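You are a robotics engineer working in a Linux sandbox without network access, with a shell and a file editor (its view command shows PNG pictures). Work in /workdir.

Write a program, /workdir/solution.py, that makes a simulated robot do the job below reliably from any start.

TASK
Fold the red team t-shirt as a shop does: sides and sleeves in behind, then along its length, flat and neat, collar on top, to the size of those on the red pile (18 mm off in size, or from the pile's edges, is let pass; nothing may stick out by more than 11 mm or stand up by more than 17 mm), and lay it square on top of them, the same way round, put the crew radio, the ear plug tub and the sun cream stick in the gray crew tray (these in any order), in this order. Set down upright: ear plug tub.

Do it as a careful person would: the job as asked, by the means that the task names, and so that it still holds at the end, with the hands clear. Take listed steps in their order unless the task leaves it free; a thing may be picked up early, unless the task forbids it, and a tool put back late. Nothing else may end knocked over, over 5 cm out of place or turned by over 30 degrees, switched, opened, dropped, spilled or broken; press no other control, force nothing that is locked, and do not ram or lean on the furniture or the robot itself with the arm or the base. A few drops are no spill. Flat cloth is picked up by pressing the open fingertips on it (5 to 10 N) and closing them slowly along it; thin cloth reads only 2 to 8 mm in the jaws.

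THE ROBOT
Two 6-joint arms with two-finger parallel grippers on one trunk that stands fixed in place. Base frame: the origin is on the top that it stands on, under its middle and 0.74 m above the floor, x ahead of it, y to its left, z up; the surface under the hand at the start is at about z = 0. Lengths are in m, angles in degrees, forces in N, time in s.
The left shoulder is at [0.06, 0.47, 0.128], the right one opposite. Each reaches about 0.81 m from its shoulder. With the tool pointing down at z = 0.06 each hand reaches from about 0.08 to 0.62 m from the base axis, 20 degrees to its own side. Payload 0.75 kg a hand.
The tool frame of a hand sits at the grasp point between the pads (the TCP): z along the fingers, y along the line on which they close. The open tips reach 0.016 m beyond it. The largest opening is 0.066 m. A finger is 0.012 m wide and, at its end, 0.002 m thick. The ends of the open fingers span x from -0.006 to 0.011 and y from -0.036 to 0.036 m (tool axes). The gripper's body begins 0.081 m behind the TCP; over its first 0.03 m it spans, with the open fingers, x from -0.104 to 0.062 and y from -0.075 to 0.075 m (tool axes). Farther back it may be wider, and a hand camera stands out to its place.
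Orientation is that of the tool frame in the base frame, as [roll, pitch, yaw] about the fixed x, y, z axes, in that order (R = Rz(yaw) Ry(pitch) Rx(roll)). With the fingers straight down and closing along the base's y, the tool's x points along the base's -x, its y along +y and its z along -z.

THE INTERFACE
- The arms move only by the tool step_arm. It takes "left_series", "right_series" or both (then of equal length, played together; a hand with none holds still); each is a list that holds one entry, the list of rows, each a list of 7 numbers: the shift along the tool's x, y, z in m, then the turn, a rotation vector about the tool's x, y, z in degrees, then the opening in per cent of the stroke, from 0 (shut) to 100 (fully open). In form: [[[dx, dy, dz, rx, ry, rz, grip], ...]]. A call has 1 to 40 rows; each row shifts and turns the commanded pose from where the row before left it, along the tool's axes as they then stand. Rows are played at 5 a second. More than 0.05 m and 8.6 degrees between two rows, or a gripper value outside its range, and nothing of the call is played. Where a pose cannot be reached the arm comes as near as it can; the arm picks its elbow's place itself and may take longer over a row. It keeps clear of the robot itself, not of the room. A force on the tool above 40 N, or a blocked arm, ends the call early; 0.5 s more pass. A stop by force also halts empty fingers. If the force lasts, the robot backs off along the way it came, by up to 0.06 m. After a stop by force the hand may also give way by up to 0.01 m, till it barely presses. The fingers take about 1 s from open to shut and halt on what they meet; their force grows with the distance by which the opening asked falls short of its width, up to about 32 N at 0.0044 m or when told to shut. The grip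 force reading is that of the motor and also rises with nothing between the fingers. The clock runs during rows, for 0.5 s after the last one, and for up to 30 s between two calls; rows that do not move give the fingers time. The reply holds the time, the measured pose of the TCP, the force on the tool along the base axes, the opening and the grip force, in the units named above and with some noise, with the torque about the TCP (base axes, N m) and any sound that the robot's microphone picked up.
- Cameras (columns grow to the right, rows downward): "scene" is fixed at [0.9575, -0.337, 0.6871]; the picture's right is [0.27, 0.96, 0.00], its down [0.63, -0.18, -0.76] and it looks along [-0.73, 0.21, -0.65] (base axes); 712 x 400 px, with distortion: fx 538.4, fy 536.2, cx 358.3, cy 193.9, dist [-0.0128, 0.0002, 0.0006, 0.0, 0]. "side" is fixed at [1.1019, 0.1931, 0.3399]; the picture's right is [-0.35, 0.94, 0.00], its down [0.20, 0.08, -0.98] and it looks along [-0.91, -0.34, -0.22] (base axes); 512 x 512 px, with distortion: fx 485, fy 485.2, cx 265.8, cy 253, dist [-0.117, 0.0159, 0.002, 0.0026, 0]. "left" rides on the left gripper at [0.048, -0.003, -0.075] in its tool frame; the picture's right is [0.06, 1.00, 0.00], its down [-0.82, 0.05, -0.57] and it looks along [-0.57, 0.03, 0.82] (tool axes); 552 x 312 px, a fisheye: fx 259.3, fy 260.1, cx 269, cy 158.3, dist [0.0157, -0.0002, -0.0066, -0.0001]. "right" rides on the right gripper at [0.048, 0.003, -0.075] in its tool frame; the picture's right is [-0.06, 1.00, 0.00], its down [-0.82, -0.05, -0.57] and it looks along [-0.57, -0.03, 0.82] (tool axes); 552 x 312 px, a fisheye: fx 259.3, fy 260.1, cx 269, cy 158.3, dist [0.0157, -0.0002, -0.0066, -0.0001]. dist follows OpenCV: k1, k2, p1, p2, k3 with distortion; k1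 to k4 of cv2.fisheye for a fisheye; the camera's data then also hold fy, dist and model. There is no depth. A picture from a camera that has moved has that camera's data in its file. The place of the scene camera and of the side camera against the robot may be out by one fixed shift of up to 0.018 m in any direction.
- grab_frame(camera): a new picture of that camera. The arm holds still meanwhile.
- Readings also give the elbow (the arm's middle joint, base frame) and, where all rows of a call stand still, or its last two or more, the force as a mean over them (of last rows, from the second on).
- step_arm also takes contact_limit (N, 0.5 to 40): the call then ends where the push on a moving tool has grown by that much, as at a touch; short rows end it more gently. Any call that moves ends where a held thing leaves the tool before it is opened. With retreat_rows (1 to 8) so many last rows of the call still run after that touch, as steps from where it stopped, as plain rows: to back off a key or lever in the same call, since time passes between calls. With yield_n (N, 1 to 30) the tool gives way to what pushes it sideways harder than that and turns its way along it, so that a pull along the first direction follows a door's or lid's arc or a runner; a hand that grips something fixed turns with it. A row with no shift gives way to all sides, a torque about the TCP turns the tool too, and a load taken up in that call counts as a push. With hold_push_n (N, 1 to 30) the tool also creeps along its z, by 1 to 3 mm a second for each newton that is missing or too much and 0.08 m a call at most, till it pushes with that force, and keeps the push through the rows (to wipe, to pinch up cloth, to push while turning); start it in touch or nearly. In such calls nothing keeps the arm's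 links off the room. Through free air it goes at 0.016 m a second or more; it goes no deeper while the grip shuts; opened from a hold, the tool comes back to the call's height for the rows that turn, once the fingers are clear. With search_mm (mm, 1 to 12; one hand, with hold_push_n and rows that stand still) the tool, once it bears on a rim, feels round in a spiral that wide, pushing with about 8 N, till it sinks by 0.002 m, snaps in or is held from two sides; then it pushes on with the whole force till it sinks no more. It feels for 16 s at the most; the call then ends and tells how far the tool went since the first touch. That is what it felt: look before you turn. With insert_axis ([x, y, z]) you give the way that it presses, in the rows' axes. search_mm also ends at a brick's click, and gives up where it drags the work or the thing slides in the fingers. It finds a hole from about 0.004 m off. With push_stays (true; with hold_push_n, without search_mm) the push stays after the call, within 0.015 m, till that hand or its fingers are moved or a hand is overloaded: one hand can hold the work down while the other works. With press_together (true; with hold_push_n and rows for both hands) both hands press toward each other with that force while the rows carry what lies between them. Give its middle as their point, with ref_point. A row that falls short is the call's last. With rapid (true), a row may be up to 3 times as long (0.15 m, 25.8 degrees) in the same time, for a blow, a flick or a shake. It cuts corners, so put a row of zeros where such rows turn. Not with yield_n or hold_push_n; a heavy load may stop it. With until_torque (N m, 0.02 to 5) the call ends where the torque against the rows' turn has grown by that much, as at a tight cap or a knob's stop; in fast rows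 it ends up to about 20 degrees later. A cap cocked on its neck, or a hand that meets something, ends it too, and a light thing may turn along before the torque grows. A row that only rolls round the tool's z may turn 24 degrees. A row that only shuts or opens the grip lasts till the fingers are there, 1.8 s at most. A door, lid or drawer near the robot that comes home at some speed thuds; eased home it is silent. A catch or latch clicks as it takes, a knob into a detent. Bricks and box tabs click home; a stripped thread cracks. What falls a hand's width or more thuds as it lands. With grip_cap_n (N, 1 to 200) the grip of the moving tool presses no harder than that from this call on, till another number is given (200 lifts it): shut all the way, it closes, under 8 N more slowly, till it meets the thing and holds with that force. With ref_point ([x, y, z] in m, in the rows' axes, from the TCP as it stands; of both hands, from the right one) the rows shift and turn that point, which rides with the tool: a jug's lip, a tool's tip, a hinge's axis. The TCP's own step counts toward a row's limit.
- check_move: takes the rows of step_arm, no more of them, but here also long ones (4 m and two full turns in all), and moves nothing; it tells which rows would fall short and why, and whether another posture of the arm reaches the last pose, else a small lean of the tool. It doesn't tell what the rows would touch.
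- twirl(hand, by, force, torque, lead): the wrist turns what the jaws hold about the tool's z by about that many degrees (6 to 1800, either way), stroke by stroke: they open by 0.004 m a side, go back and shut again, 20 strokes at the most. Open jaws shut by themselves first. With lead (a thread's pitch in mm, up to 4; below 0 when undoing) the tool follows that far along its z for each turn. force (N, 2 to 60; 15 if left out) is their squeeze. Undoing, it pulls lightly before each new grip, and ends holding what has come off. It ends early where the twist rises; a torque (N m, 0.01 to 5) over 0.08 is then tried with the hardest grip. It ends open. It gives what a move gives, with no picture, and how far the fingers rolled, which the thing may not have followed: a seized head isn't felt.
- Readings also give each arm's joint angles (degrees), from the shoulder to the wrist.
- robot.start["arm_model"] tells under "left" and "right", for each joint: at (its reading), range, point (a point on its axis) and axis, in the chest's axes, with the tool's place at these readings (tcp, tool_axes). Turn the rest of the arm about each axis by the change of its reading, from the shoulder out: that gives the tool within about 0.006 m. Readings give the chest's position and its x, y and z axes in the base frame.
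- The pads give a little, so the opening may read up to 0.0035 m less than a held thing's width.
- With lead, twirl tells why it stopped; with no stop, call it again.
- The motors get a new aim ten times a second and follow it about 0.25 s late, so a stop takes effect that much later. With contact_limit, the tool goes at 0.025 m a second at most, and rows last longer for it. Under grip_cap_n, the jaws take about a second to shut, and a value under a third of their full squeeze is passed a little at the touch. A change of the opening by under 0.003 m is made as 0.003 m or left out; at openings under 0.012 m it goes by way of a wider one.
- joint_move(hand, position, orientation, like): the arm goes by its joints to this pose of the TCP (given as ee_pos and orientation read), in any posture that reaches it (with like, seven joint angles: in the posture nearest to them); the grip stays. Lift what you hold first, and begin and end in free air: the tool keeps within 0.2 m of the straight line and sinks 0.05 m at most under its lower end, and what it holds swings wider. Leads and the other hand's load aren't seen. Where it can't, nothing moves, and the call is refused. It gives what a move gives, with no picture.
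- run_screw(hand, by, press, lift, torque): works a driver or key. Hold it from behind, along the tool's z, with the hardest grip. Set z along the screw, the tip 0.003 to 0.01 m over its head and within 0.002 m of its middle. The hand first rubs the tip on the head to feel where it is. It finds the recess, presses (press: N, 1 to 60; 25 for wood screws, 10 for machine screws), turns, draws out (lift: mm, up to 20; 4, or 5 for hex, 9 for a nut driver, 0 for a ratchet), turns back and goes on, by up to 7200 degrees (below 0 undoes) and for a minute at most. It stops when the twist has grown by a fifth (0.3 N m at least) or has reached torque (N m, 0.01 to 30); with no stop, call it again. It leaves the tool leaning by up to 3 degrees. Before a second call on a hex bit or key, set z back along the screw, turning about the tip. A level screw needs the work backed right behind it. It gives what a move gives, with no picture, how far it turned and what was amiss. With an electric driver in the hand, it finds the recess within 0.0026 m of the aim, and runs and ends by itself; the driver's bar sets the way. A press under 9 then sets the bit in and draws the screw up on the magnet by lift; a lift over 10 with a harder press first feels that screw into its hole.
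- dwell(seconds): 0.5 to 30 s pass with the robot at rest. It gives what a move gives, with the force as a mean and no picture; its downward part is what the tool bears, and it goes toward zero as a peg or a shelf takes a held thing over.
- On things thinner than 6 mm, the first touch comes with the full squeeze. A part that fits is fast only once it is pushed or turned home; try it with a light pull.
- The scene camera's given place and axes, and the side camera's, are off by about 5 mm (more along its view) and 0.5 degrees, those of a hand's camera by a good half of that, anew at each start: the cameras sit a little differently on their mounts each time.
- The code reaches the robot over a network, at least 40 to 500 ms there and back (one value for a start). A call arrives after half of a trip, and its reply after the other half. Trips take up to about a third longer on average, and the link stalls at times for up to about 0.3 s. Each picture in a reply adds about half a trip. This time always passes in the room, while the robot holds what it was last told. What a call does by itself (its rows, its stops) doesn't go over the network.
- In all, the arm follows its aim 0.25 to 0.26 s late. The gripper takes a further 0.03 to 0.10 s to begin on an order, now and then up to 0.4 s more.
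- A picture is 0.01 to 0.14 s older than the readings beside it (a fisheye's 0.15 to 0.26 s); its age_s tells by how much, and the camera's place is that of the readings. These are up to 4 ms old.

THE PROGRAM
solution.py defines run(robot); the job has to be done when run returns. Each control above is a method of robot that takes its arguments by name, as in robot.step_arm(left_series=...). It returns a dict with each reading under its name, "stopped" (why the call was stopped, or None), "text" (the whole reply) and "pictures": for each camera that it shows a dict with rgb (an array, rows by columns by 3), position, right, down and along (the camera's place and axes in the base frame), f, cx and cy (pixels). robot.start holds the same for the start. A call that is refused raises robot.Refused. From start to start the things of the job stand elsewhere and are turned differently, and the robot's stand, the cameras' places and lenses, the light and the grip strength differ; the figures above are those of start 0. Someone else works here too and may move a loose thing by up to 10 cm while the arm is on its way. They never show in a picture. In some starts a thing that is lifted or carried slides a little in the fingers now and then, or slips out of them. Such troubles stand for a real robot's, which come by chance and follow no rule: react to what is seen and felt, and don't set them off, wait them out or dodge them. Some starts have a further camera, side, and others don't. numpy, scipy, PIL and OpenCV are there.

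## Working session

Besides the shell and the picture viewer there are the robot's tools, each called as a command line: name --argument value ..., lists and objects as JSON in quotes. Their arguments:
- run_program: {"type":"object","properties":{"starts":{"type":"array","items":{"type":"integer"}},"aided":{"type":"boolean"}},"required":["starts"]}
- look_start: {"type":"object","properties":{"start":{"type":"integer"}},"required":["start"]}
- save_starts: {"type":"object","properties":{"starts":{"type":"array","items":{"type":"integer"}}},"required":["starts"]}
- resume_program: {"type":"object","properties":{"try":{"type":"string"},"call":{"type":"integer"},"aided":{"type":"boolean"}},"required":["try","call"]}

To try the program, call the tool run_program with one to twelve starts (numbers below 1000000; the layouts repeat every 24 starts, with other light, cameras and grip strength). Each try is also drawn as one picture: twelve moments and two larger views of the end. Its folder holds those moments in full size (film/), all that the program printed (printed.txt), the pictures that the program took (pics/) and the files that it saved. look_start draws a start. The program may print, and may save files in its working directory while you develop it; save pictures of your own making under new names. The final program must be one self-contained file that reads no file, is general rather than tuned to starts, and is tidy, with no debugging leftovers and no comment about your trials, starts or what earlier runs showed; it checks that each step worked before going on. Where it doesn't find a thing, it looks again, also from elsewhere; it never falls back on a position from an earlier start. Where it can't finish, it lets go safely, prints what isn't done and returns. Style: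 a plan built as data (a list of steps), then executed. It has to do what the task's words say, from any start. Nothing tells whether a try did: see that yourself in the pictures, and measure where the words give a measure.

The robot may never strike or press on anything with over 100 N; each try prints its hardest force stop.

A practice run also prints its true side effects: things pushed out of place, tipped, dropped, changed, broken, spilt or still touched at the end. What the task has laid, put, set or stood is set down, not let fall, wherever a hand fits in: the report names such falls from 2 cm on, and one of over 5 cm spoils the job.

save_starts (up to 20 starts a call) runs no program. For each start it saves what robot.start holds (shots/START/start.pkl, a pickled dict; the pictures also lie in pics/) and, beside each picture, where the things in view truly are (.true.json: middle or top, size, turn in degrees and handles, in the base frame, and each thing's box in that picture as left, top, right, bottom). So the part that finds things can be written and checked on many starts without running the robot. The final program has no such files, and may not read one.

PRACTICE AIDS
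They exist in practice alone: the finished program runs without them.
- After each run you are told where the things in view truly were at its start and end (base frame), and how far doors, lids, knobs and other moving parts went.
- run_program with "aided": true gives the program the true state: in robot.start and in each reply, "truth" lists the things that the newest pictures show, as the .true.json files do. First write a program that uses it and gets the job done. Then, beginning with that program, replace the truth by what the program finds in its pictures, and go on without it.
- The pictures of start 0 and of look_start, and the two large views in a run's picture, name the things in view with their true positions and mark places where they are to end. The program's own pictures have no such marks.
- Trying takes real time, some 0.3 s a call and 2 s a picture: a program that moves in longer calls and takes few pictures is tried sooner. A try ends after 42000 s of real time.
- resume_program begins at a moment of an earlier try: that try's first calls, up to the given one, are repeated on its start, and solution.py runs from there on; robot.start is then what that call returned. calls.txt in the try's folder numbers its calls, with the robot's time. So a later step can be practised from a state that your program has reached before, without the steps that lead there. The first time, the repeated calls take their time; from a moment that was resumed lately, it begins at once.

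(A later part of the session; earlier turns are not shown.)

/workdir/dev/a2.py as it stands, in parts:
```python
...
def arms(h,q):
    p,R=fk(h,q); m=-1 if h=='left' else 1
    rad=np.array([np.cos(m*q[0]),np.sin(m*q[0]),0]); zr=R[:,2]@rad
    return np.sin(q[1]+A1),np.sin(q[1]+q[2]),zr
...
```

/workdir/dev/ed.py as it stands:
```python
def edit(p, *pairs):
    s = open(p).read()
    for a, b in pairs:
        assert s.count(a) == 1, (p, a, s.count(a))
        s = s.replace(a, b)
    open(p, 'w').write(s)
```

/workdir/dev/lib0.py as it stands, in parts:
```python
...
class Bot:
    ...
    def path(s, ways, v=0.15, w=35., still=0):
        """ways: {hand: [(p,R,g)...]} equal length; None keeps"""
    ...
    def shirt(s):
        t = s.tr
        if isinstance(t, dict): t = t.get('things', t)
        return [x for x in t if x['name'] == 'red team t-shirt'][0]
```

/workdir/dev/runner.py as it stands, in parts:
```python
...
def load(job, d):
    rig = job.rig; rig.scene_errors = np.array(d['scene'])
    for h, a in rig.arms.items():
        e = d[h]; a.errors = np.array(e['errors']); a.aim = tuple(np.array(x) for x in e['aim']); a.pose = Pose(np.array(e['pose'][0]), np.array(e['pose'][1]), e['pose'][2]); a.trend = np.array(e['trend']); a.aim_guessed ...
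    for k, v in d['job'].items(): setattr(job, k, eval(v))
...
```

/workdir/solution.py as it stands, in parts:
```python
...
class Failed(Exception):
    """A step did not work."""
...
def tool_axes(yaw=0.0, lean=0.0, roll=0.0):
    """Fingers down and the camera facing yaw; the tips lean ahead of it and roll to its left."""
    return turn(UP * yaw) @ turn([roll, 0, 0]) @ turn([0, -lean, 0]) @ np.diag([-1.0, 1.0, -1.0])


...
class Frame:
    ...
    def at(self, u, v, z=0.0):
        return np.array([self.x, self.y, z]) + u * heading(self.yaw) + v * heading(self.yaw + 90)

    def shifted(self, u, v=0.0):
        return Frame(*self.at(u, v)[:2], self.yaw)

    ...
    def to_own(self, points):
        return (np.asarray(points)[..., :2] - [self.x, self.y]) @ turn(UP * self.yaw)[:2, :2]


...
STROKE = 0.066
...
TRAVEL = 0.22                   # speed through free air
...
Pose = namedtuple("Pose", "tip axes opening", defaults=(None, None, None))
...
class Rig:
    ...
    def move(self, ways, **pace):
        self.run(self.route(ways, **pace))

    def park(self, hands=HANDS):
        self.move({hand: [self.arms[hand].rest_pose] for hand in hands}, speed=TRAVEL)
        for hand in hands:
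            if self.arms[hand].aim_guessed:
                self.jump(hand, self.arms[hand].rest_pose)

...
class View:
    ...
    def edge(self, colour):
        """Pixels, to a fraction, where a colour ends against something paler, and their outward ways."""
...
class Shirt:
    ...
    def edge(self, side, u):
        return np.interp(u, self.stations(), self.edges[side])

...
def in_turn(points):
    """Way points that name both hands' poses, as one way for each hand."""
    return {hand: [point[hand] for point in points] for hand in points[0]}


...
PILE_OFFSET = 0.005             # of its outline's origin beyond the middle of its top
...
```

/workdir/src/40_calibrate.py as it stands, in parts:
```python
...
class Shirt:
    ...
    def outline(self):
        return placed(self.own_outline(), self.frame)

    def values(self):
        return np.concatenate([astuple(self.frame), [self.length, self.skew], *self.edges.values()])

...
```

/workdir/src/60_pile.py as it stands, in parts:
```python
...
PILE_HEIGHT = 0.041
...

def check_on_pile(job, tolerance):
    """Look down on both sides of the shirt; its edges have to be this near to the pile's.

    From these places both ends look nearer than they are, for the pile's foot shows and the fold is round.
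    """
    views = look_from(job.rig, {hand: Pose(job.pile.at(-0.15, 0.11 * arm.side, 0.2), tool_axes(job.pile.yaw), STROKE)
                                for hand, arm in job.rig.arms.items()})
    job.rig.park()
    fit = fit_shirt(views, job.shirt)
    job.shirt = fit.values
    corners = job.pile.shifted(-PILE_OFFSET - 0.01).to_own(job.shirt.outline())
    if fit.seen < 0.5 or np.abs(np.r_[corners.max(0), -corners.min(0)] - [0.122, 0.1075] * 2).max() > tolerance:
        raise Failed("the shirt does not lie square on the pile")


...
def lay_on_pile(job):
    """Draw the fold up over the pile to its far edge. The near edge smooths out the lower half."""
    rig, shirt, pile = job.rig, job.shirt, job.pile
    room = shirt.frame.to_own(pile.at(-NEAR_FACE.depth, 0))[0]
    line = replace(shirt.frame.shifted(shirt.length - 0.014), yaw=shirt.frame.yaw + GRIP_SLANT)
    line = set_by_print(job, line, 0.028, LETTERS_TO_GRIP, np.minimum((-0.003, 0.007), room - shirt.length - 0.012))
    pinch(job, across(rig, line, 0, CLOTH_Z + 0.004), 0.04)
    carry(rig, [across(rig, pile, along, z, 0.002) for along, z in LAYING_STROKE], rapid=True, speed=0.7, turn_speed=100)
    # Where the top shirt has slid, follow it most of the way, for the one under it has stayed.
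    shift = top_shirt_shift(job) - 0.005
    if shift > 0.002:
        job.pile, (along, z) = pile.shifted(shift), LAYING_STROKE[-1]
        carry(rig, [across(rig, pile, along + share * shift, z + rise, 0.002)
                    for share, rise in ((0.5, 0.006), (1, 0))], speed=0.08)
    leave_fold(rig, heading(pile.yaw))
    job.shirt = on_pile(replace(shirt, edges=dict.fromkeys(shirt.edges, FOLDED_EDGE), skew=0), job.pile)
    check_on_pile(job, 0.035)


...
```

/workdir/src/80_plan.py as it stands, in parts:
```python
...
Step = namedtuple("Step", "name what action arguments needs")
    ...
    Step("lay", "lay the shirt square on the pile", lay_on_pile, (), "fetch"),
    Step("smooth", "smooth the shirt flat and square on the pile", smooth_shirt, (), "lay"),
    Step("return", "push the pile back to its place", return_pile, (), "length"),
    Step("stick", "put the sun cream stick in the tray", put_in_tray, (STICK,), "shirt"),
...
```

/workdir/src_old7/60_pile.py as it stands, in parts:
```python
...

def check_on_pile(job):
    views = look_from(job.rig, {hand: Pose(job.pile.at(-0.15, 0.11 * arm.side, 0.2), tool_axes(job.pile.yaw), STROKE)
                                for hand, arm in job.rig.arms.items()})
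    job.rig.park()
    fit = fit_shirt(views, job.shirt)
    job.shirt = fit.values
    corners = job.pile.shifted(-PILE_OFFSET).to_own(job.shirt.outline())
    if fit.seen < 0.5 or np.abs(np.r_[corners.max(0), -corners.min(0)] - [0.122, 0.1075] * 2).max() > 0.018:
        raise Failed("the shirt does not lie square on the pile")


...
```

```bash
cd /workdir; cut -c1-420 runs/154_start630/log.txt | head -60; echo; cut -c1-420 runs/154_start646/log.txt | head -40; ls runs/154_start630; cat dev/go.sh; cat dev/tl.py | head -30; cat dev/runner.py
```

```text
== shirt t=0 real=0 call=0
   match (85,65,-3.0) 0.89
   open shirt (81,49,-0.1) len 504 skew 0 
== pile t=62 real=66 call=43
   match (325,495,25.0) 0.86
   pile guess (325,495,25.0) fit (325,494,27.3) misfit 0.7 seen 0.93 [view 1]
== right t=68 real=73 call=48
   match (80,50,-0.1) 0.89
   pinch #53 t=74.0 l [134, -45, 26] e[-2, 0, 1] F[-1, -1, 3] w40.0 | r [545, -47, 29] e[0, -1, 4] F[1, 1, 3] w40.0
   work_cloth #54 t=78.2 l [136, -46, 14] e[0, -1, 3] F[2, -11, -2] w3.5 | r [544, -48, 10] e[-1, -1, -1] F[1, 0, -5] w3.5
   work_cloth #55 t=81.1 l [158, 144, 204] e[0, 1, 0] F[4, -7, 1] w3.8 | r [548, 55, 122] e[-2, -1, -1] F[0, 0, -4] w3.2
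   work_cloth #56 t=84.4 l [134, -91, 12] e[1, 3, -1] F[-1, 13, -2] w3.8 | r [543, -94, 14] e[-2, 2, 1] F[10, 9, -2] w3.2
   shirt guess (81,-16,-0.1) len 504 skew 0 -1:[96, 96, 98]
   shirt fit   (77,-15,-0.3) len 505 skew -4 -1:[90, 86, 93] misfit 0.9 seen 0.80 [view 4]
== left t=94 real=383 call=61
   match (80,-15,-0.3) 0.88
   pinch #66 t=101.3 r [132, 79, 22] e[-1, -2, -3] F[0, 3, 2] w40.5 | l [541, 75, 21] e[-1, 2, -4] F[1, 0, 1] w41.6
   work_cloth #67 t=105.8 r [132, 80, 10] e[-1, -1, -1] F[1, 0, -5] w3.5 | l [541, 73, 11] e[-1, -1, 0] F[1, -3, -4] w3.5
   work_cloth #68 t=108.7 r [152, -106, 202] e[1, -1, 0] F[3, 9, 2] w3.5 | l [546, -32, 127] e[-1, 0, 1] F[8, -8, 0] w4.1
   work_cloth #69 t=112.0 r [133, 123, 13] e[3, -3, 0] F[-2, -14, 0] w3.5 | l [540, 117, 14] e[-2, -2, 1] F[-8, 6, 0] w4.1
   shirt guess (77,46,-0.3) len 505 skew -4 -1:[90, 86, 93] 1:[96, 96, 98]
   shirt fit   (85,36,0.3) len 493 skew -3 -1:[100, 92, 99] 1:[99, 94, 98] misfit 0.8 seen 0.98 [view 4]
== length t=122 real=643 call=74
   match (90,35,0.3) 0.78
   pinch #79 t=127.0 l [334, 111, 26] e[1, 0, 1] F[2, -2, 3] w50.5 | r [335, -36, 27] e[-2, -1, 2] F[1, 0, 3] w51.6
   STOP 80 step_arm stopped in row 9 (right hand): the held thing left the tool; the commanded pose is now the measured one | time_s: 130.7 left_ee_pos: [0.3351, 0.1182, 0.0194] left_orientation: [176.8, 33.5, 87.8] left_ft_force: [0.3, 0.5, 4.1] left_wrist_torque: [0.05, 0.15, -0.15] left_width: 0.0138 left_grip_force: 0.8 left_joint angles: [42.0, 17.5, 0.0, 117.0, 50.6, 30.0, -90.7] left_elbow: [0.1691, 0.3721, 0.
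   work_cloth #80 t=130.7 l [338, 106, 8] e[0, 0, 0] F[0, 0, 4] w13.8 | r [338, -31, 9] e[0, 0, 0] F[0, 0, 3] w15.9
   work_cloth #81 t=133.1 l [332, 110, 10] e[-1, -1, -1] F[1, -2, -5] w3.5 | r [335, -35, 10] e[-2, 1, -1] F[-1, 1, -4] w6.5
   work_cloth #82 t=137.6 l [314, 111, 18] e[-3, -2, -2] F[-4, 3, 2] w4.6 | r [315, -37, 18] e[-3, 0, -2] F[-5, -4, 3] w6.5
   shirt guess (95,36,0.3) len 241 skew 0 -1:[102, 98, 94] 1:[101, 99, 96]
   shirt fit   (101,43,-2.7) len 232 skew -6 -1:[91, 114, 87] 1:[98, 100, 94] misfit 1.5 seen 0.96 [view 4]
== fetch t=149 real=949 call=89
   pile guess (325,494,27.3) fit (325,494,27.3) misfit 0.7 seen 0.93 [view 0]
   PUSH way -93 len 120/228 bend 0.4 -4.0 slant 7.0 from (325,494,27.3)
   push_pile #92 t=158.1 l [269, 603, 35] e[-1, -2, 0] F[0, 0, 4] w65.9
   push_pile #93 t=161.6 l [346, 488, 5] e[0, 1, 0] F[-5, 1, 2] w65.9
   pile guess (385,390,22.0) fit (373,386,23.5) misfit 0.7 seen 0.92 [view 1]
      -> pile (373,386,23.5)
   PUSH way -93 len 104/104 bend -2.9 -4.0 slant 7.0 from (373,386,23.5)
   push_pile #97 t=170.1 l [354, 510, 37] e[0, -1, 2] F[0, 1, 3] w65.9
   push_pile #98 t=173.6 l [431, 398, 7] e[0, 7, 2] F[-8, 4, 7] w65.9
   pile guess (405,287,2.9) fit (406,291,6.6) misfit 0.7 seen 0.91 [view 2]
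      -> pile (406,291,6.6)
   PUSH way 0 len 92/92 bend -1.1 -0.9 slant -1.9 from (406,291,6.6)
   push_pile #102 t=181.7 l [263, 291, 38] e[-1, 1, 1] F[0, 0, 3] w65.9
   push_pile #103 t=185.2 l [375, 306, 7] e[-1, 0, -1] F[-4, 2, 2] w65.9
   pile guess (498,294,1.4) fit (497,296,-0.5) misfit 0.9 seen 0.90 [view 3]
      -> pile (497,296,-0.5)
   PUSH way -93 len 120/271 bend 0.0 -0.3 slant 0.8 from (497,296,-0.5)
   push_pile #107 t=192.9 l [502, 419, 36] e[-2, 0, 1] F[2, 0, 2] w65.9
   push_pile #108 t=196.5 l [497, 282, 5] e[0, 2, 0] F[-7, 3, 1] w65.9
   pile guess (491,176,-0.8) fit (492,177,-1.7) misfit 1.2 seen 0.91 [view 4]
      -> pile (492,177,-1.7)
   PUSH way -93 len 120/152 bend 0.0 -0.2 slant 1.1 from (492,177,-1.7)
   push_pile #112 t=204.4 l [500, 301, 36] e[-1, 0, 1] F[1, 1, 3] w65.9
   push_pile #113 t=207.9 l [493, 165, 4] e[1, 4, -1] F[-8, 5, 1] w65.9
   pile guess (484,58,-2.3) fit (485,60,-3.6) misfit 1.3 seen 0.85 [view 5]
      -> pile (485,60,-3.6)
   PUSH way -93 len 35/35 bend 0.4 0.4 slant 1.0 from (485,60,-3.6)
   push_pile #117 t=215.4 l [492, 185, 35] e[-1, 1, 1] F[1, -1, 2] w65.9

== shirt t=0 real=0 call=0
   match (130,55,0.0) 0.85
   open shirt (128,52,0.1) len 504 skew 0 
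== pile t=70 real=73 call=43
   match (380,475,10.0) 0.90
   pile guess (380,475,10.0) fit (380,476,12.4) misfit 0.6 seen 0.94 [view 1]
== right t=78 real=81 call=48
   draw_near #49 t=80.9 l [249, 172, 21] e[1, 1, 1] F[1, -2, 3] w66.0 | r [248, -69, 22] e[-1, -1, 2] F[0, 2, 2] w66.0
   draw_near #50 t=83.6 l [190, 174, 19] e[0, 2, -1] F[0, 1, -5] w66.0 | r [191, -69, 20] e[1, -1, 0] F[0, 1, -5] w66.0
   shirt guess (70,52,0.1) len 504 skew 0 
   shirt fit   (77,52,0.4) len 501 skew -1  misfit 0.8 seen 0.74 [view 1]
   match (75,50,0.4) 0.86
   pinch #59 t=97.2 l [130, -42, 27] e[-2, 0, 2] F[0, -2, 2] w40.0 | r [542, -39, 26] e[0, 0, 1] F[2, 2, 4] w40.0
   work_cloth #60 t=101.7 l [131, -40, 10] e[-1, 1, -1] F[0, 0, -4] w3.6 | r [541, -40, 12] e[0, 0, 1] F[4, 5, -4] w3.6
   work_cloth #61 t=104.8 l [153, 147, 202] e[0, 0, -1] F[3, -8, 1] w3.9 | r [544, 64, 127] e[-2, 1, 4] F[0, 0, -3] w3.4
   work_cloth #62 t=108.4 l [132, -93, 13] e[3, 1, 0] F[-1, 15, 0] w3.9 | r [540, -90, 14] e[-2, 2, 1] F[9, 8, -3] w3.4
   shirt guess (77,-16,0.4) len 501 skew -1 -1:[96, 96, 98]
   shirt fit   (72,-15,0.8) len 505 skew -4 -1:[91, 95, 96] misfit 0.9 seen 0.86 [view 6]
== left t=118 real=473 call=67
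   match (70,-15,0.8) 0.84
   pinch #72 t=127.1 r [125, 81, 23] e[0, 0, -2] F[0, 4, 1] w42.4 | l [534, 81, 22] e[-1, 1, -3] F[-10, 9, 0] w42.4
   work_cloth #73 t=132.0 r [125, 80, 12] e[0, -1, 1] F[0, 3, -4] w3.1 | l [534, 79, 12] e[-1, -1, 1] F[6, -7, -3] w3.4
   work_cloth #74 t=135.1 r [146, -105, 203] e[0, 1, 1] F[4, 8, 2] w3.4 | l [538, -30, 127] e[-4, -1, -3] F[3, -3, -2] w3.6
   work_cloth #75 t=138.6 r [124, 125, 16] e[2, -2, 3] F[-1, -14, 0] w3.4 | l [533, 123, 14] e[-1, -2, 1] F[-9, 6, 0] w3.6
   shirt guess (71,46,0.8) len 505 skew -4 -1:[91, 95, 96] 1:[96, 96, 98]
   shirt fit   (78,42,0.5) len 495 skew -4 -1:[100, 95, 97] 1:[100, 93, 97] misfit 1.2 seen 0.99 [view 4]
== length t=149 real=735 call=80
   match (85,40,0.5) 0.81
   pinch #85 t=156.3 l [327, 117, 26] e[0, 0, 1] F[0, -1, 4] w49.9 | r [330, -30, 26] e[-1, -2, 1] F[1, 1, 2] w49.7
   work_cloth #86 t=161.9 l [327, 117, 11] e[0, -1, 0] F[-2, 0, -5] w3.9 | r [330, -28, 13] e[-1, 1, 2] F[1, 1, -5] w7.3
   work_cloth #87 t=166.6 l [310, 118, 20] e[-1, -1, 0] F[-5, 4, 2] w4.2 | r [310, -31, 22] e[-3, 0, 2] F[-4, -5, 2] w7.3
   shirt guess (88,42,0.5) len 241 skew 0 -1:[102, 99, 97] 1:[102, 99, 96]
   shirt fit   (96,48,-1.8) len 234 skew -4 -1:[97, 104, 91] 1:[98, 101, 93] misfit 1.0 seen 0.97 [view 4]
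== fetch t=177 real=1026 call=92
   pile guess (380,476,12.4) fit (380,476,12.4) misfit 0.6 seen 0.94 [view 0]
   PUSH way -93 len 120/185 bend 1.5 -3.2 slant 7.0 from (380,476,12.4)
   push_pile #95 t=187.1 l [349, 596, 36] e[1, 0, 1] F[2, 1, 2] w65.8
   push_pile #96 t=190.8 l [387, 463, 4] e[-1, 0, -1] F[-6, 1, 2] w65.8
   pile guess (417,362,12.3) fit (408,361,11.6) misfit 0.6 seen 0.93 [view 1]
      -> pile (408,361,11.6)
calls.txt
ck_fetch.json
ck_lay.json
ck_left.json
ck_length.json
ck_pile.json
ck_right.json
ck_shirt.json
ck_smooth.json
fetch.pkl
film
film.png
lay.pkl
left.pkl
length.pkl
log.txt
pics
pile.pkl
printed.txt
right.pkl
shirt.pkl
smooth.pkl
solution.py
#!/bin/bash
# go.sh cols H items... : show the newest run
cd /workdir; date; R=$(ls runs | tail -1 | cut -c1-3); rm -f view/a.png; python3 dev/sv.py $R "$@"
# tl.py run... : ortho of the package after length, on the pile after lay (left, right hand) and after return, in the TRUE upper slab's frame
import sys; sys.path.insert(0,'/workdir/dev')
import re,glob,json,pickle,cv2,numpy as np
from cam import project
def top(c,x,y,yaw,z,S=0.16,n=320,box=True,txt=''):
    u=np.linspace(S,-S,n); U,V=np.meshgrid(u,u,indexing='ij'); a=np.radians(yaw)
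    P=np.dstack([x+U*np.cos(a)-V*np.sin(a),y+U*np.sin(a)+V*np.cos(a),np.full((n,n),z)])
    px=project(c,P).astype(np.float32); im=cv2.remap(c['rgb'],px[...,0],px[...,1],cv2.INTER_CUBIC)[:,:,::-1].copy()
    im=np.clip(255*(im/255.)**0.75,0,255).astype(np.uint8); k=n/(2*S)
    if box: cv2.polylines(im,[np.round(np.array([(-.1075,-.122),(.1075,-.122),(.1075,.122),(-.1075,.122)])*k+n/2).astype(np.int32)],True,(0,255,255),1)
    cv2.putText(im,txt,(2,12),0,0.45,(255,0,0),1); return im
def info(d):
    step=None; o={}
    for l in open(d+'/log.txt'):
        if l.startswith('== '): step=l.split()[1]
        m=re.match(r'   TRUE folded.*(\[.*\]) (\S+)',l)
        if m and json.loads(m[1])[2]>20: o[step]=(*(np.array(json.loads(m[1])[:2])/1e3),float(m[2])-90)
        m=re.match(r'   shirt fit   \((.*?)\)',l)
        if m: o['fit'+step]=[float(x) for x in m[1].split(',')]
    return o
if __name__=='__main__':
  cols=[]
  for a in sys.argv[1:]:
    for d in sorted(glob.glob(f'/workdir/runs/{a}*')):
        o=info(d); col=[]; nm=d.split('/')[-1].replace('_start','/'); Z=np.zeros((320,320,3),np.uint8)
        ld=lambda s: pickle.load(open(f'{d}/{s}.pkl','rb'))
        try:
            v=[c for c in ld('lay') if c['name'] in ('left','right')]
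        except Exception: continue
        f=o.get('fitlength') 

# ======================= dev runner =======================
import pickle, json, time, sys
from numpy import array
np.set_printoptions(linewidth=200, suppress=True, precision=4)
T0 = time.time(); VIEWS = []; CK = None; ONLY = None; STOP = None; SNAP = True; VERBOSE = True; SIDES = ('length', 'lay')
LOG = open('log.txt', 'w')
def P(*a):
    print(*a, file=LOG, flush=True)
    if str(a[0]).startswith(('Not done', '   REFUSED')): print(*a, flush=True)
def mm(x): return np.round(np.asarray(x, float) * 1e3).astype(int).tolist()
def fr(f): return f'({f.x*1e3:.0f},{f.y*1e3:.0f},{f.yaw:.1f})' if f else 'None'
def sh(s): return f'{fr(s.frame)} len {s.length*1e3:.0f} skew {s.skew*1e3:.0f} ' + ' '.join(f'{k}:{mm(v)}' for k, v in s.edges.items())
class Counted:
    def __init__(s, robot, n=0): s._r = robot; s.n = n; s.start = robot.start; s.Refused = robot.Refused; s.truth = robot.start.get('truth'); s.merged = {}
    def __getattr__(s, name):
        f = getattr(s._r, name)
        def g(*a, **k):
            s.n += 1
            try: r = f(*a, **k)
            except s._r.Refused as e: P('   REFUSED', name, e); raise
            if r.get('truth'):
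                s.truth = r['truth']
                if r.get('pictures'): s.merged.update({(t['name'], 'folded' in t['name'] and t['centre'][2] > 0.02): t for t in r['truth'] if 'centre' in t})
            if r.get('stopped') or 'out of reach' in r['text']: P('   STOP', s.n, name, r.get('stopped'), '|', r['text'][:300].replace('\n', ' '))
            if r.get('sound') or r.get('heard'): P('   SOUND', s.n, r.get('sound') or r.get('heard'))
            return r
        return g
def say(rig, tag, hands=HANDS):
    L = rig.reply
    P(f"   {tag} #{rig.robot.n} t={L['time_s']:.1f} " + ' | '.join(f"{h[0]} {mm(rig.where(h).tip)} e{mm(rig.where(h).tip-rig.arms[h].pose.tip)} F{np.round(L[h+'_ft_force']).astype(int).tolist()} w{L[h+'_width']*1e3:.1f}" for h in hands))
def _wrap():
    g = globals()
    pp0 = g['push_pile']
    def pp(job, face, push, longest=LONGEST_PUSH):
        P(f'   PUSH way {face.way} len {min(longest, push.length)*1e3:.0f}/{push.length*1e3:.0f} bend {push.first:.1f} {push.last:.1f} slant {push.slant:.1f} from {fr(job.pile)}'); pp0(job, face, push, longest); P('      -> pile', fr(job.pile))
    g['push_pile'] = pp
    look0, play0, fs0, fp0, st0, mo0 = Rig.look, Rig.play, g['fit_shirt'], g['fit_place'], g['spot_thing'], g['match_outline']
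    def look(rig, camera):
        v = look0(rig, camera); p, A = v.place(); c = dict(v.picture); c['position'] = p; c['right'], c['down'], c['along'] = A.T; c['name'] = camera; c['truth'] = rig.robot.truth; c['call'] = rig.robot.n
        VIEWS.append(c); return v
    def play(rig, rows, **o):
        r = play0(rig, rows, **o)
        if VERBOSE and min(p[-1].tip[2] for p in rows.values()) < 0.075 or any(rig.arms[h].pose.opening == 0 for h in rows): say(rig, sys._getframe(3).f_code.co_name[:10] if sys._getframe(2).f_code.co_name == 'move' else sys._getframe(1).f_code.co_name[:10], list(rows))
        return r
    def fs(views, guess):
        f = fs0(views, guess); P(f'   shirt guess {sh(guess)}\n   shirt fit   {sh(f.values)} misfit {f.misfit:.1f} seen {f.seen:.2f} [view {len(VIEWS)-1}]'); return f
    def fp(views, colour, outline, guess):
        f = fp0(views, colour, outline, guess); P(f"   {'pile' if colour is RED else 'tray'} guess {fr(guess)} fit {fr(f.values)} misfit {f.misfit:.1f} seen {f.seen:.2f} [view {len(VIEWS)-1}]"); return f
    def st(view, thing):
        r = st0(view, thing); P(f"   spot {thing.name} {fr(r.frame) + ('' if r.shape is thing.shapes[0] else ' LYING') if r else None} [view {len(VIEWS)-1}]"); return r
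    def mo(*a, **k):
        r = mo0(*a, **k); P(f'   match {fr(r[0])} {r[1]:.2f}'); return r
    Rig.look, Rig.play, g['fit_shirt'], g['fit_place'], g['spot_thing'], g['match_outline'] = look, play, fs, fp, st, mo
def snap(rig, cams=('scene', 'side')):
    for c in cams:
        if c in rig.robot.start['pictures'] or c == 'scene':
            try: rig.look(c)
            except rig.robot.Refused: pass
def save(job, name, done):
    rig = job.rig
    with np.printoptions(precision=17, suppress=False):
        d = dict(call=rig.robot.n, done=sorted(x for x in done if x), scene=rig.scene_errors.tolist(), job={k: repr(getattr(job, k)) for k in ('shirt', 'pile', 'pile_home')})
    for h, a in rig.arms.items():
        d[h] = dict(errors=a.errors.tolist(), aim=[x.tolist() for x in a.aim], pose=[a.pose.tip.tolist(), a.pose.axes.tolist(), float(a.pose.opening)], trend=a.trend.tolist())
    json.dump(d, open(f'ck_{name}.json', 'w'))
def load(job, d):
    rig = job.rig; rig.scene_errors = np.array(d['scene'])
    for h, a in rig.arms.items():
        e = d[h]; a.errors = np.array(e['errors']); a.aim = tuple(np.array(x) for x in e['aim']); a.pose = Pose(np.array(e['pose'][0]), np.array(e['pose'][1]), e['pose'][2]); a.trend = np.array(e['trend']); a.aim_guessed = False
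    for k, v in d['job'].items(): setattr(job, k, eval(v))
def truths(rig):
    for t in rig.robot.merged.values():
        if t['name'] == 'red team t-shirt': P('   TRUE shirt corners', [mm(p) for p in t['corners']], 'own', [mm(p) for p in t['own_corners']], 'neck', mm(t['neck']), 'top', t['top_z'])
        elif any(k in t['name'] for k in ('folded', 'pile', 'tray', 'radio', 'tub', 'stick')) and 'centre' in t: P('   TRUE', t['name'], mm(t['centre']), t.get('yaw'), t.get('tilt', ''))
def run(robot):
    _wrap()
    job, done = Job(Rig(Counted(robot, CK['call'] if CK else 0))), {None}
    if CK: load(job, CK); done |= set(CK['done'])
    for step in PLAN:
        if step.name in done or (ONLY and step.name not in ONLY): continue
        if step.needs not in done and not ONLY: P('Not done:', step.what); continue
        P(f"== {step.name} t={job.rig.reply['time_s']:.0f} real={time.time()-T0:.0f} call={job.rig.robot.n}"); VIEWS.clear(); ok = True
        try:
            perform(job, step); done.add(step.name)
        except (Failed, robot.Refused) as trouble:
            P(f'Not done: {step.what} ({trouble})'); ok = False; snap(job.rig); let_go(job.rig)
        finally:
            if step.name in SIDES and job.shirt: sides(job)
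            if SNAP and step.name not in ('shirt', 'pile', 'stick', 'tub', 'radio'): snap(job.rig); truths(job.rig)
            pickle.dump(VIEWS, open(step.name + '.pkl', 'wb')); save(job, step.name, done)
        if step.name == 'shirt' and ok: P('   open shirt', sh(job.shirt))
        if step.name == STOP or (not ok and STOP): break
    P(f"== end t={job.rig.reply['time_s']:.0f} real={time.time()-T0:.0f} call={job.rig.robot.n}")
def sides(job, near=True):
    """low views of the shirt from both sides and from the collar end"""
    rig, s = job.rig, job.shirt; f = s.frame; z = s.level + 0.035
    mid = min(s.length, 0.3) / 2
    try:
        look_from(rig, {h: Pose(f.at(mid, a.side * 0.22, z + 0.12), tool_axes(f.yaw - 90 * a.side, 0), STROKE) for h, a in rig.arms.items()})
        look_from(rig, {h: Pose(f.at(mid, a.side * 0.19, z + 0.03), tool_axes(f.yaw - 90 * a.side, 25), STROKE) for h, a in rig.arms.items()})
        rig.move({h: [Pose(f.at(mid, a.side * 0.22, z + 0.14))] for h, a in rig.arms.items()}, speed=TRAVEL)
        rig.park()
        if s.level:
            look_from(rig, {'left': Pose(f.at(-0.10, 0, z + 0.1), tool_axes(f.yaw, 0), STROKE)})
            look_from(rig, {'left': Pose(f.at(-0.09, 0, z + 0.03), tool_axes(f.yaw, 22), STROKE)})
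            rig.move({'left': [Pose(f.at(-0.09, 0, z + 0.15))]}, speed=TRAVEL); rig.park(['left'])
    except Failed as e: P('   sides failed', e)
```

```bash
cd /workdir; cat > dev/pw.py <<'E'
import re,glob,json,numpy as np
R=[]
for d in sorted(glob.glob('runs/*/log.txt')):
    n=int(d[5:8])
    if n<86: continue
    step=None; o={}
    for l in open(d):
        if l.startswith('== '): step=l.split()[1]
        if l.startswith('   work_cloth'):
            w=dict((a,float(b)) for a,b in re.findall(r' ([lr]) \[.*?w([\d.]+)',l))
            if max(w.values())<12: o.setdefault(step,[]).append(w)
        m=re.match(r'   TRUE folded.*(\[.*\]) (\S+)',l)
        if m and json.loads(m[1])[2]>20: o['slab'+step]=(*json.loads(m[1])[:2],float(m[2])-90)
        m=re.match(r'   TRUE shirt corners (.*) own (.*) neck (.*) top (.*)',l)
        if m: o['t'+step]=(np.array(json.loads(m[2])),np.array(json.loads(m[3])),float(m[4]))
    if 'length' in o and 'tlay' in o and 'slablay' in o and 'lay' in o:
        s='smooth' if 'tsmooth' in o else 'lay'
        x,y,a=o['slab'+s]; a=np.radians(a); A=np.array([[np.cos(a),np.sin(a)],[-np.sin(a),np.cos(a)]])
        own,neck,top=o['t'+s]; f=lambda p:np.round((p[...,:2]-[x,y])@A.T).astype(int)
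        R.append((min(o['length'][-1].values()),d[5:-8],o['length'][0],o['length'][-1],o['lay'][0],f(neck),f(own[:2]).tolist(),top))
for r in sorted(R,key=lambda r:r[0]): print(r[1],*[list(x.values()) for x in r[2:5]],*r[5:])
E
python3 dev/pw.py
```

```text
124_start180 [4.3, 3.3] [5.3, 3.7] [5.0, 5.1] [-109   14] [[-116, -61], [-120, 45]] 0.072
106_start218 [3.4, 5.2] [3.9, 4.4] [3.1, 6.8] [-108  -18] [[-102, -60], [-112, 34]] 0.071
106_start155 [4.7, 7.1] [4.0, 7.1] [3.4, 6.5] [-107   -9] [[-112, -52], [-118, 31]] 0.074
106_start190 [4.0, 3.3] [4.6, 4.0] [6.9, 5.3] [-107   -1] [[-129, -49], [-120, 42]] 0.073
086_start212 [6.7, 4.8] [5.6, 4.1] [3.7, 4.1] [-103    7] [[-123, -49], [-128, 34]] 0.075
106_start146 [4.6, 6.7] [4.1, 6.7] [4.1, 7.3] [-107    2] [[-108, -48], [-111, 50]] 0.072
124_start221 [3.4, 6.2] [4.2, 6.2] [4.3, 6.4] [-102   12] [[-105, -71], [-111, 39]] 0.069
124_start186 [6.1, 5.4] [5.0, 4.3] [6.5, 5.0] [-99  36] [[-117, -44], [-113, 56]] 0.07
086_start211 [3.6, 4.8] [4.4, 6.0] [5.4, 5.4] [-104    9] [[-115, -49], [-107, 47]] 0.076
123_start221 [7.0, 3.8] [7.0, 4.5] [6.2, 6.4] [-92   6] [[-116, -48], [-106, 48]] 0.072
112_start221 [6.6, 5.3] [6.6, 4.6] [4.8, 4.2] [-103    8] [[-119, -57], [-111, 41]] 0.071
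123_start156 [4.3, 4.6] [4.6, 5.5] [4.8, 6.2] [-107   -4] [[-117, -62], [-119, 54]] 0.07
106_start181 [5.4, 4.3] [4.7, 5.0] [4.3, 6.3] [-105   -4] [[-111, -39], [-101, 51]] 0.07
106_start223 [4.1, 6.8] [4.8, 6.8] [4.8, 5.8] [-161  -25] [[-161, -64], [-175, 15]] 0.073
112_start223 [4.8, 4.8] [5.8, 4.8] [5.1, 5.4] [-108   -5] [[-108, -51], [-112, 45]] 0.068
112_start195 [6.1, 4.4] [6.1, 4.9] [5.1, 6.8] [-98  12] [[-116, -53], [-116, 38]] 0.073
112_start218 [6.5, 4.7] [5.5, 4.9] [7.3, 7.5] [-109   21] [[-110, -43], [-112, 60]] 0.07
106_start156 [4.1, 4.8] [5.0, 5.8] [6.0, 5.5] [-156    4] [[-170, -44], [-172, 32]] 0.072
112_start190 [4.3, 7.6] [5.0, 7.6] [6.6, 6.3] [-94  17] [[-112, -26], [-101, 63]] 0.069
123_start190 [4.0, 5.9] [5.0, 6.6] [4.6, 5.9] [-102   -2] [[-116, -43], [-115, 44]] 0.071
124_start178 [6.5, 4.3] [6.5, 5.0] [5.2, 3.5] [-101   14] [[-133, -41], [-139, 24]] 0.071
086_start213 [4.1, 4.7] [5.1, 5.5] [3.3, 4.0] [-114  -20] [[-123, -77], [-133, 68]] 0.076
086_start214 [5.4, 6.1] [5.1, 6.1] [6.1, 5.4] [-103   -7] [[-116, -45], [-116, 36]] 0.072
112_start146 [4.6, 7.0] [5.1, 7.0] [5.1, 7.3] [-111   -9] [[-123, -44], [-111, 34]] 0.07
112_start171 [4.2, 6.6] [5.1, 6.6] [7.0, 6.0] [-170   -6] [[-166, -29], [-174, 54]] 0.068
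123_start281 [6.3, 6.3] [6.5, 5.1] [4.4, 3.8] [-106   -2] [[-120, -22], [-115, 41]] 0.07
123_start218 [4.7, 6.0] [5.5, 5.2] [4.9, 6.2] [-119    6] [[-125, -51], [-114, 35]] 0.072
086_start204 [6.5, 7.8] [5.3, 6.7] [6.3, 6.7] [-99   3] [[-103, -37], [-104, 30]] 0.071
086_start205 [6.1, 7.6] [5.3, 7.6] [5.3, 4.9] [-103   -9] [[-108, -50], [-107, 39]] 0.071
086_start215 [4.7, 4.7] [5.3, 5.3] [4.7, 4.3] [-102   15] [[-113, -32], [-106, 77]] 0.076
106_start171 [6.9, 4.5] [6.9, 5.3] [5.1, 5.1] [-130   -4] [[-133, -58], [-138, 32]] 0.071
112_start156 [6.0, 4.3] [6.0, 5.3] [6.2, 6.5] [-100   14] [[-114, -39], [-109, 44]] 0.071
124_start187 [5.9, 7.3] [5.3, 7.3] [5.9, 6.3] [-94  16] [[-112, -36], [-112, 45]] 0.07
124_start205 [4.6, 8.0] [5.3, 8.0] [6.1, 7.6] [-107   -7] [[-104, -71], [-115, 25]] 0.072
086_start209 [6.6, 4.8] [6.1, 5.4] [6.4, 4.2] [-100   -3] [[-119, -48], [-106, 48]] 0.074
112_start181 [5.0, 4.7] [5.8, 5.4] [4.3, 5.9] [-103   14] [[-108, -26], [-110, 42]] 0.071
123_start146 [7.0, 5.9] [6.5, 5.4] [6.7, 7.3] [-102   15] [[-112, -49], [-111, 41]] 0.073
123_start223 [7.1, 4.4] [6.5, 5.4] [5.8, 6.5] [-103    8] [[-116, -22], [-111, 42]] 0.07
086_start208 [4.6, 6.9] [5.5, 6.9] [5.9, 6.3] [-107  -20] [[-122, -39], [-113, 43]] 0.072
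112_start179 [6.7, 4.7] [6.0, 5.5] [3.0, 6.5] [-103   22] [[-107, -44], [-115, 52]] 0.072
124_start208 [4.6, 4.6] [5.5, 5.7] [4.0, 5.7] [-102    4] [[-120, -48], [-117, 37]] 0.07
106_start133 [7.2, 6.1] [6.6, 5.6] [4.8, 3.4] [-177   -2] [[-190, -46], [-190, 27]] 0.072
106_start160 [4.9, 6.9] [5.7, 6.9] [6.7, 5.7] [-110   -3] [[-113, -18], [-109, 47]] 0.077
106_start179 [4.7, 7.5] [5.7, 7.7] [4.3, 6.3] [-103   -7] [[-117, -37], [-113, 37]] 0.07
124_start213 [4.5, 6.9] [5.7, 6.9] [4.8, 6.8] [-99  10] [[-114, -61], [-116, 32]] 0.069
123_start195 [5.1, 7.5] [5.8, 7.5] [5.3, 6.1] [-104   -1] [[-120, -27], [-116, 32]] 0.072
123_start278 [5.6, 5.3] [5.9, 6.2] [4.2, 4.8] [-109   20] [[-132, -67], [-132, 7]] 0.071
086_start207 [6.7, 6.7] [6.0, 6.7] [6.0, 4.1] [-105   -2] [[-128, -53], [-134, 65]] 0.071
124_start179 [6.5, 7.7] [6.0, 7.7] [4.3, 6.0] [-104    0] [[-113, -32], [-120, 36]] 0.071
106_start195 [6.1, 7.0] [6.1, 7.0] [6.3, 6.8] [-105   -6] [[-114, -25], [-111, 26]] 0.072
123_start133 [6.4, 7.0] [6.1, 7.0] [4.8, 6.7] [-107   -3] [[-111, -40], [-113, 38]] 0.072
123_start171 [6.5, 6.1] [6.6, 6.1] [5.3, 3.2] [-108   -4] [[-130, -34], [-123, 46]] 0.075
112_start160 [6.4, 6.6] [6.2, 6.9] [5.7, 5.7] [-98  17] [[-121, -32], [-111, 65]] 0.072
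124_start278 [6.2, 7.3] [6.2, 6.2] [6.4, 6.7] [-110   -9] [[-129, -55], [-123, 27]] 0.07
086_start210 [6.5, 6.7] [6.5, 6.3] [3.4, 6.5] [-105   21] [[-114, -15], [-119, 28]] 0.073
123_start160 [6.9, 6.9] [6.4, 7.0] [2.0, 6.0] [-103  -18] [[-123, -46], [-127, 33]] 0.072
112_start155 [6.5, 7.7] [6.5, 8.1] [1.9, 6.8] [-103    1] [[-114, -57], [-113, 38]] 0.071
086_start206 [7.7, 6.7] [6.7, 6.7] [5.3, 5.3] [-108   23] [[-113, -22], [-116, 20]] 0.073
124_start207 [6.7, 7.4] [6.7, 7.4] [5.3, 6.9] [-103   19] [[-116, -45], [-122, 24]] 0.071
124_start171 [6.7, 7.0] [7.0, 7.0] [5.3, 5.8] [-104  -12] [[-118, -38], [-117, 33]] 0.071
```

```bash
cd /workdir; cat > /tmp/a.py <<'E'
import sys,glob,json; sys.path.insert(0,'/workdir')
from solution import *
from numpy import array
for d in sorted(glob.glob('/workdir/runs/154_*')+glob.glob('/workdir/runs/14[2-8]_*')):
    try: j=json.load(open(d+'/ck_smooth.json'))['job']
    except Exception: continue
    s,p=eval(j['shirt']),eval(j['pile']); c=p.shifted(-PILE_OFFSET).to_own(s.outline())
    print(d[-12:],np.round(c.max(0)*1e3),np.round(c.min(0)*1e3))
E
python3 /tmp/a.py; sed -n 1,206p src/30_vision.py | grep -n "class Shirt" -A60 | head -110; grep -n "class Shirt" -A50 src/40_calibrate.py | head -90
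```

```text
142_start541 [113. 104.] [-133. -100.]
142_start547 [110. 110.] [-134. -104.]
142_start555 [117. 112.] [-135.  -99.]
142_start558 [118. 102.] [-143. -100.]
142_start559 [116. 109.] [-133. -106.]
142_start563 [119. 107.] [-134. -107.]
154_start577 [114. 103.] [-134. -106.]
154_start585 [117. 104.] [-135. -104.]
154_start607 [121. 102.] [-136. -109.]
154_start609 [113. 105.] [-135. -112.]
154_start611 [111. 107.] [-135. -104.]
154_start623 [111. 103.] [-136. -101.]
154_start630 [108. 105.] [-147. -117.]
154_start634 [118. 105.] [-133. -105.]
154_start639 [110. 103.] [-137. -104.]
154_start641 [115. 105.] [-137. -116.]
154_start645 [119. 111.] [-134. -104.]
154_start646 [115. 104.] [-137. -112.]
14:class Shirt:
15-    """The shirt on a level, with its frame between the collar's tips.
16-
17-    edges holds for each side that is folded in (1 left, -1 right) how far its fold lies
18-    from the frame's axis at the shoulder, half way down and at the far end.
19-    """
20-    frame: Frame
21-    length: float = SHIRT_LENGTH
22-    edges: dict = field(default_factory=dict)
23-    skew: float = 0.0
24-    level: float = 0.0
25-
26-    def stations(self):
27-        return np.linspace(SHOULDER_U, self.length, 3)
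28-
29-    def edge(self, side, u):
30-        return np.interp(u, self.stations(), self.edges[side])
31-
32-    def own_outline(self):
33-        doubled = self.length < 0.75 * SHIRT_LENGTH
34-        halves = []
35-        for side in (1, -1):
36-            half = prism(HALF_PATTERN, CLOTH_Z, CLOTH_Z)
37-            if side in self.edges:
38-                top = FOLD_HEIGHT * (2 if doubled else 1) - 0.006
39-                half = np.vstack([half[:5], prism(np.c_[self.stations(), self.edges[side]], 0.006, top)])
40-            half[-1, 0] = self.length + side * self.skew
41-            halves.append(half * [1, side, 1, 1] + [0, 0, self.level, self.level])
42-        return np.vstack([halves[0], halves[1][:0:-1]])
43-
44-    def outline(self):
45-        return placed(self.own_outline(), self.frame)
46-
47-    def values(self):
48-        return np.concatenate([astuple(self.frame), [self.length, self.skew], *self.edges.values()])
49-
50-    def with_values(self, values):
51-        return replace(self, frame=Frame(*values[:3]), length=values[3], skew=values[4],
52-                       edges=dict(zip(self.edges, values[5:].reshape(-1, 3))))
53-
54-    def centred(self):
55-        """The same shirt with its axis midway between two side folds."""
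56-        if len(self.edges) < 2:
57-            return self
58-        line = np.polyfit(self.stations(), (self.edges[1] - self.edges[-1]) / 2, 1)
59-        frame = Frame(*self.frame.at(0, line[1])[:2], self.frame.yaw + np.degrees(line[0]))
60-        edges = {side: edge - side * np.polyval(line, self.stations()) for side, edge in self.edges.items()}
61-        return replace(self, frame=frame, edges=edges, skew=self.skew + line[0] * self.edges[1][-1])
62-
63-
64-def fit_shirt(views, guess):
```

```bash
cd /workdir; python3 - <<'E'
import sys; sys.path.insert(0,'dev')
from ed import edit
edit('src/60_pile.py',
('''def check_on_pile(job, tolerance):
    """Look down on both sides of the shirt; its edges have to be this near to the pile's.

    From these places both ends look nearer than they are, for the pile's foot shows and the fold is round.
    """
''','''def overhang(job):
    """How far the shirt was seen to lie beyond the pile's far, left, near and right edge.

    Both its ends look nearer than they are, for the pile's foot shows and the fold is round.
    """
    corners = job.pile.shifted(-PILE_OFFSET - 0.01).to_own(job.shirt.outline())
    return np.r_[corners.max(0), -corners.min(0)] - [0.122, 0.1075] * 2


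def check_on_pile(job):
    """Look down on both sides of the shirt, which has to cover the pile."""
'''),
('''    corners = job.pile.shifted(-PILE_OFFSET - 0.01).to_own(job.shirt.outline())
    if fit.seen < 0.5 or np.abs(np.r_[corners.max(0), -corners.min(0)] - [0.122, 0.1075] * 2).max() > tolerance:
        raise Failed("the shirt does not lie square on the pile")
''','''    if fit.seen < 0.5 or np.abs(overhang(job)).max() > 0.035:
        raise Failed("the shirt does not lie on the pile")
'''),
('''    check_on_pile(job, 0.035)
''','''    check_on_pile(job)
'''),
('''    rig.park()
    check_on_pile(job, 0.018)
''','''    rig.park()
    check_on_pile(job)


def square_shirt(job):
    """Pat the sides in toward the collar end, if the loose layers have spread beyond the pile there."""
    rig, pile, z = job.rig, job.pile, PILE_HEIGHT + 0.004
    if overhang(job)[1::2].max() > 0.0025:
        for u in (-0.075, -0.043):
            way = [{hand: Pose(pile.at(u, arm.side * v, z + rise), tool_axes(pile.yaw - 90 * arm.side, 10), STROKE)
                    for hand, arm in rig.arms.items()}
                   for v, rise in ((0.145, 0.08), (0.145, 0), (0.094, 0), (0.14, 0), (0.145, 0.08))]
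            rig.move(in_turn(way[:2]), speed=TRAVEL)
            rig.move(in_turn(way[2:3]), speed=0.06, rest=1)
            rig.move(in_turn(way[3:]), speed=0.15)
        check_on_pile(job)
    if np.abs(overhang(job)).max() > 0.018:
        raise Failed("the shirt's edges are not those of the pile")
'''))
edit('src/80_plan.py',
('''    Step("smooth", "smooth the shirt flat and square on the pile", smooth_shirt, (), "lay"),
''','''    Step("smooth", "smooth the shirt flat", smooth_shirt, (), "lay"),
    Step("square", "bring the shirt's edges in line with the pile's", square_shirt, (), "smooth"),
'''))
E
grep -n "def pat\|pat(job\|def smooth" -A3 runs/154_start630/solution.py | tail -30
cat src/[0-9]*.py > solution.py; python3 -m py_compile solution.py; cp solution.py dev/final_155.py; cp -r src src_old22; cat dev/dry.py | head -40
```

```text
1098:def smooth_shirt(job):
1099-    """Stroke outward over both ends with the open fingertips, which lays down side folds that stand up."""
1100-    rig, frame, z = job.rig, job.shirt.frame, PILE_HEIGHT + 0.024
1101-    for u in (0.068, 0.19):
--
1249:def patches_of(view, colour):
1250-    """The small patches of a colour on the right half of the table. Those that lie close together count as one."""
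1251-    labels, count = ndimage.label(view.mask(colour))
1252-    spots = {}
--
1677:def pat(job, u, v, z=0.043, lean=10, opening=STROKE):
1678-    rig, f = job.rig, job.pile.shifted(-PILE_OFFSET)
1679-    way = [{h: Pose(f.at(u, a.side * w, z + r), tool_axes(f.yaw - 90 * a.side, lean), opening) for h, a in rig.arms.items()}
1680-           for w, r in ((0.145, 0.08), (0.145, 0), (v, 0), (0.14, 0), (0.145, 0.08))]
--
1688:    state(job, 'smooth'); pat(job, -.07, .094, .045); pat(job, -.038, .094, .045); state(job, 'pat')
1689-    job.rig.park()
1690-    try: _smooth(job)
1691-    except Failed as e: print('check', e)
import glob, json, sys, os
exec(''.join(open(f).read() for f in sorted(glob.glob('/workdir/src/[0-9]*.py'))))
np.set_printoptions(linewidth=200, suppress=True, precision=3)
LIM = np.array([(-175, 175), (-104, 70), (2, 178), (-175, 175), (-105, 126), (-175, 175)])
def layout(s):
    T = sum((json.load(open(f))['things'] for f in glob.glob(f'/workdir/shots/{s}/pics/*.true.json')), [])
    sh = [t for t in T if t['name'] == 'red team t-shirt'][0]; p = max((t for t in T if 'folded' in t['name']), key=lambda t: t['centre'][2], default={'centre': {0: (.33,.53), 3: (.40,.48), 7: (.45,.5), 9: (.37,.53), 11: (.4,.5), 14: (.35,.42), 21: (.36,.52)}.get(s), 'yaw': {0: 117, 9: 72}.get(s, 95)})
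    return Frame(sh['own_corners'][0][0] - SHIRT_LENGTH, sh['centre'][1], 0), Frame(*p['centre'][:2], p['yaw'] - 90), T
class Dry(Rig):
    def __init__(s):
        s.arms = {n: Arm(n) for n in HANDS}; s.log = []
        for a in s.arms.values(): a.pose = a.rest_pose; a.aim_guessed = False
    def where(s, h): p = s.arms[h].pose; return p._replace(tip=p.tip)
    def width(s, h): return 0.006
    def jump(s, h, p): s.arms[h].pose = p
    def look(s, c): return None
    def play(s, rows, **o):
        for h, poses in rows.items():
            a = s.arms[h]
            for p in poses:
                r = a.within_reach(p); q = a.joints_for(r); s.log.append((h, q, np.linalg.norm(turn_of(r.axes.T @ p.axes)), r)); a.pose = r
def find_shirt(job, expected): job.shirt = expected; return expected
def find_pile(job):
    global PUSHES; look_over(job.rig, job.pile); PUSHES.append(f'({job.pile.x:.2f},{job.pile.y:.2f},{job.pile.yaw:.0f})'); return job.pile
PUSHES = []
def feel_table(rig): return dict.fromkeys(HANDS, 0.004)
def check_unmoved(job, views): pass
def fit_shirt(views, guess): return Fit(guess, 0.5, 1)
if __name__ == '__main__':
  for s in (list(map(int, sys.argv[1:])) or range(24)):
    F, Pl, T = layout(s); job = Job(Dry(), Shirt(F), Pl, Pl); out = []
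    for step in PLAN:
        if step.name in ('shirt', 'pile', 'stick', 'tub', 'radio', 'tray'): continue
        job.rig.log = []
        try: step.action(job, *step.arguments)
        except Failed as e: out.append(f'{step.name} FAILED {e}'); break
        for h in HANDS:
            L = [l for l in job.rig.log if l[0] == h]
            if not L: continue
            Q = np.array([l[1] for l in L]); m = np.minimum(Q - LIM[:, 0], LIM[:, 1] - Q).min(0); tilt = max(l[2] for l in L); jumpq = np.abs(np.diff(Q, axis=0)).max() if len(Q) > 1 else 0
```

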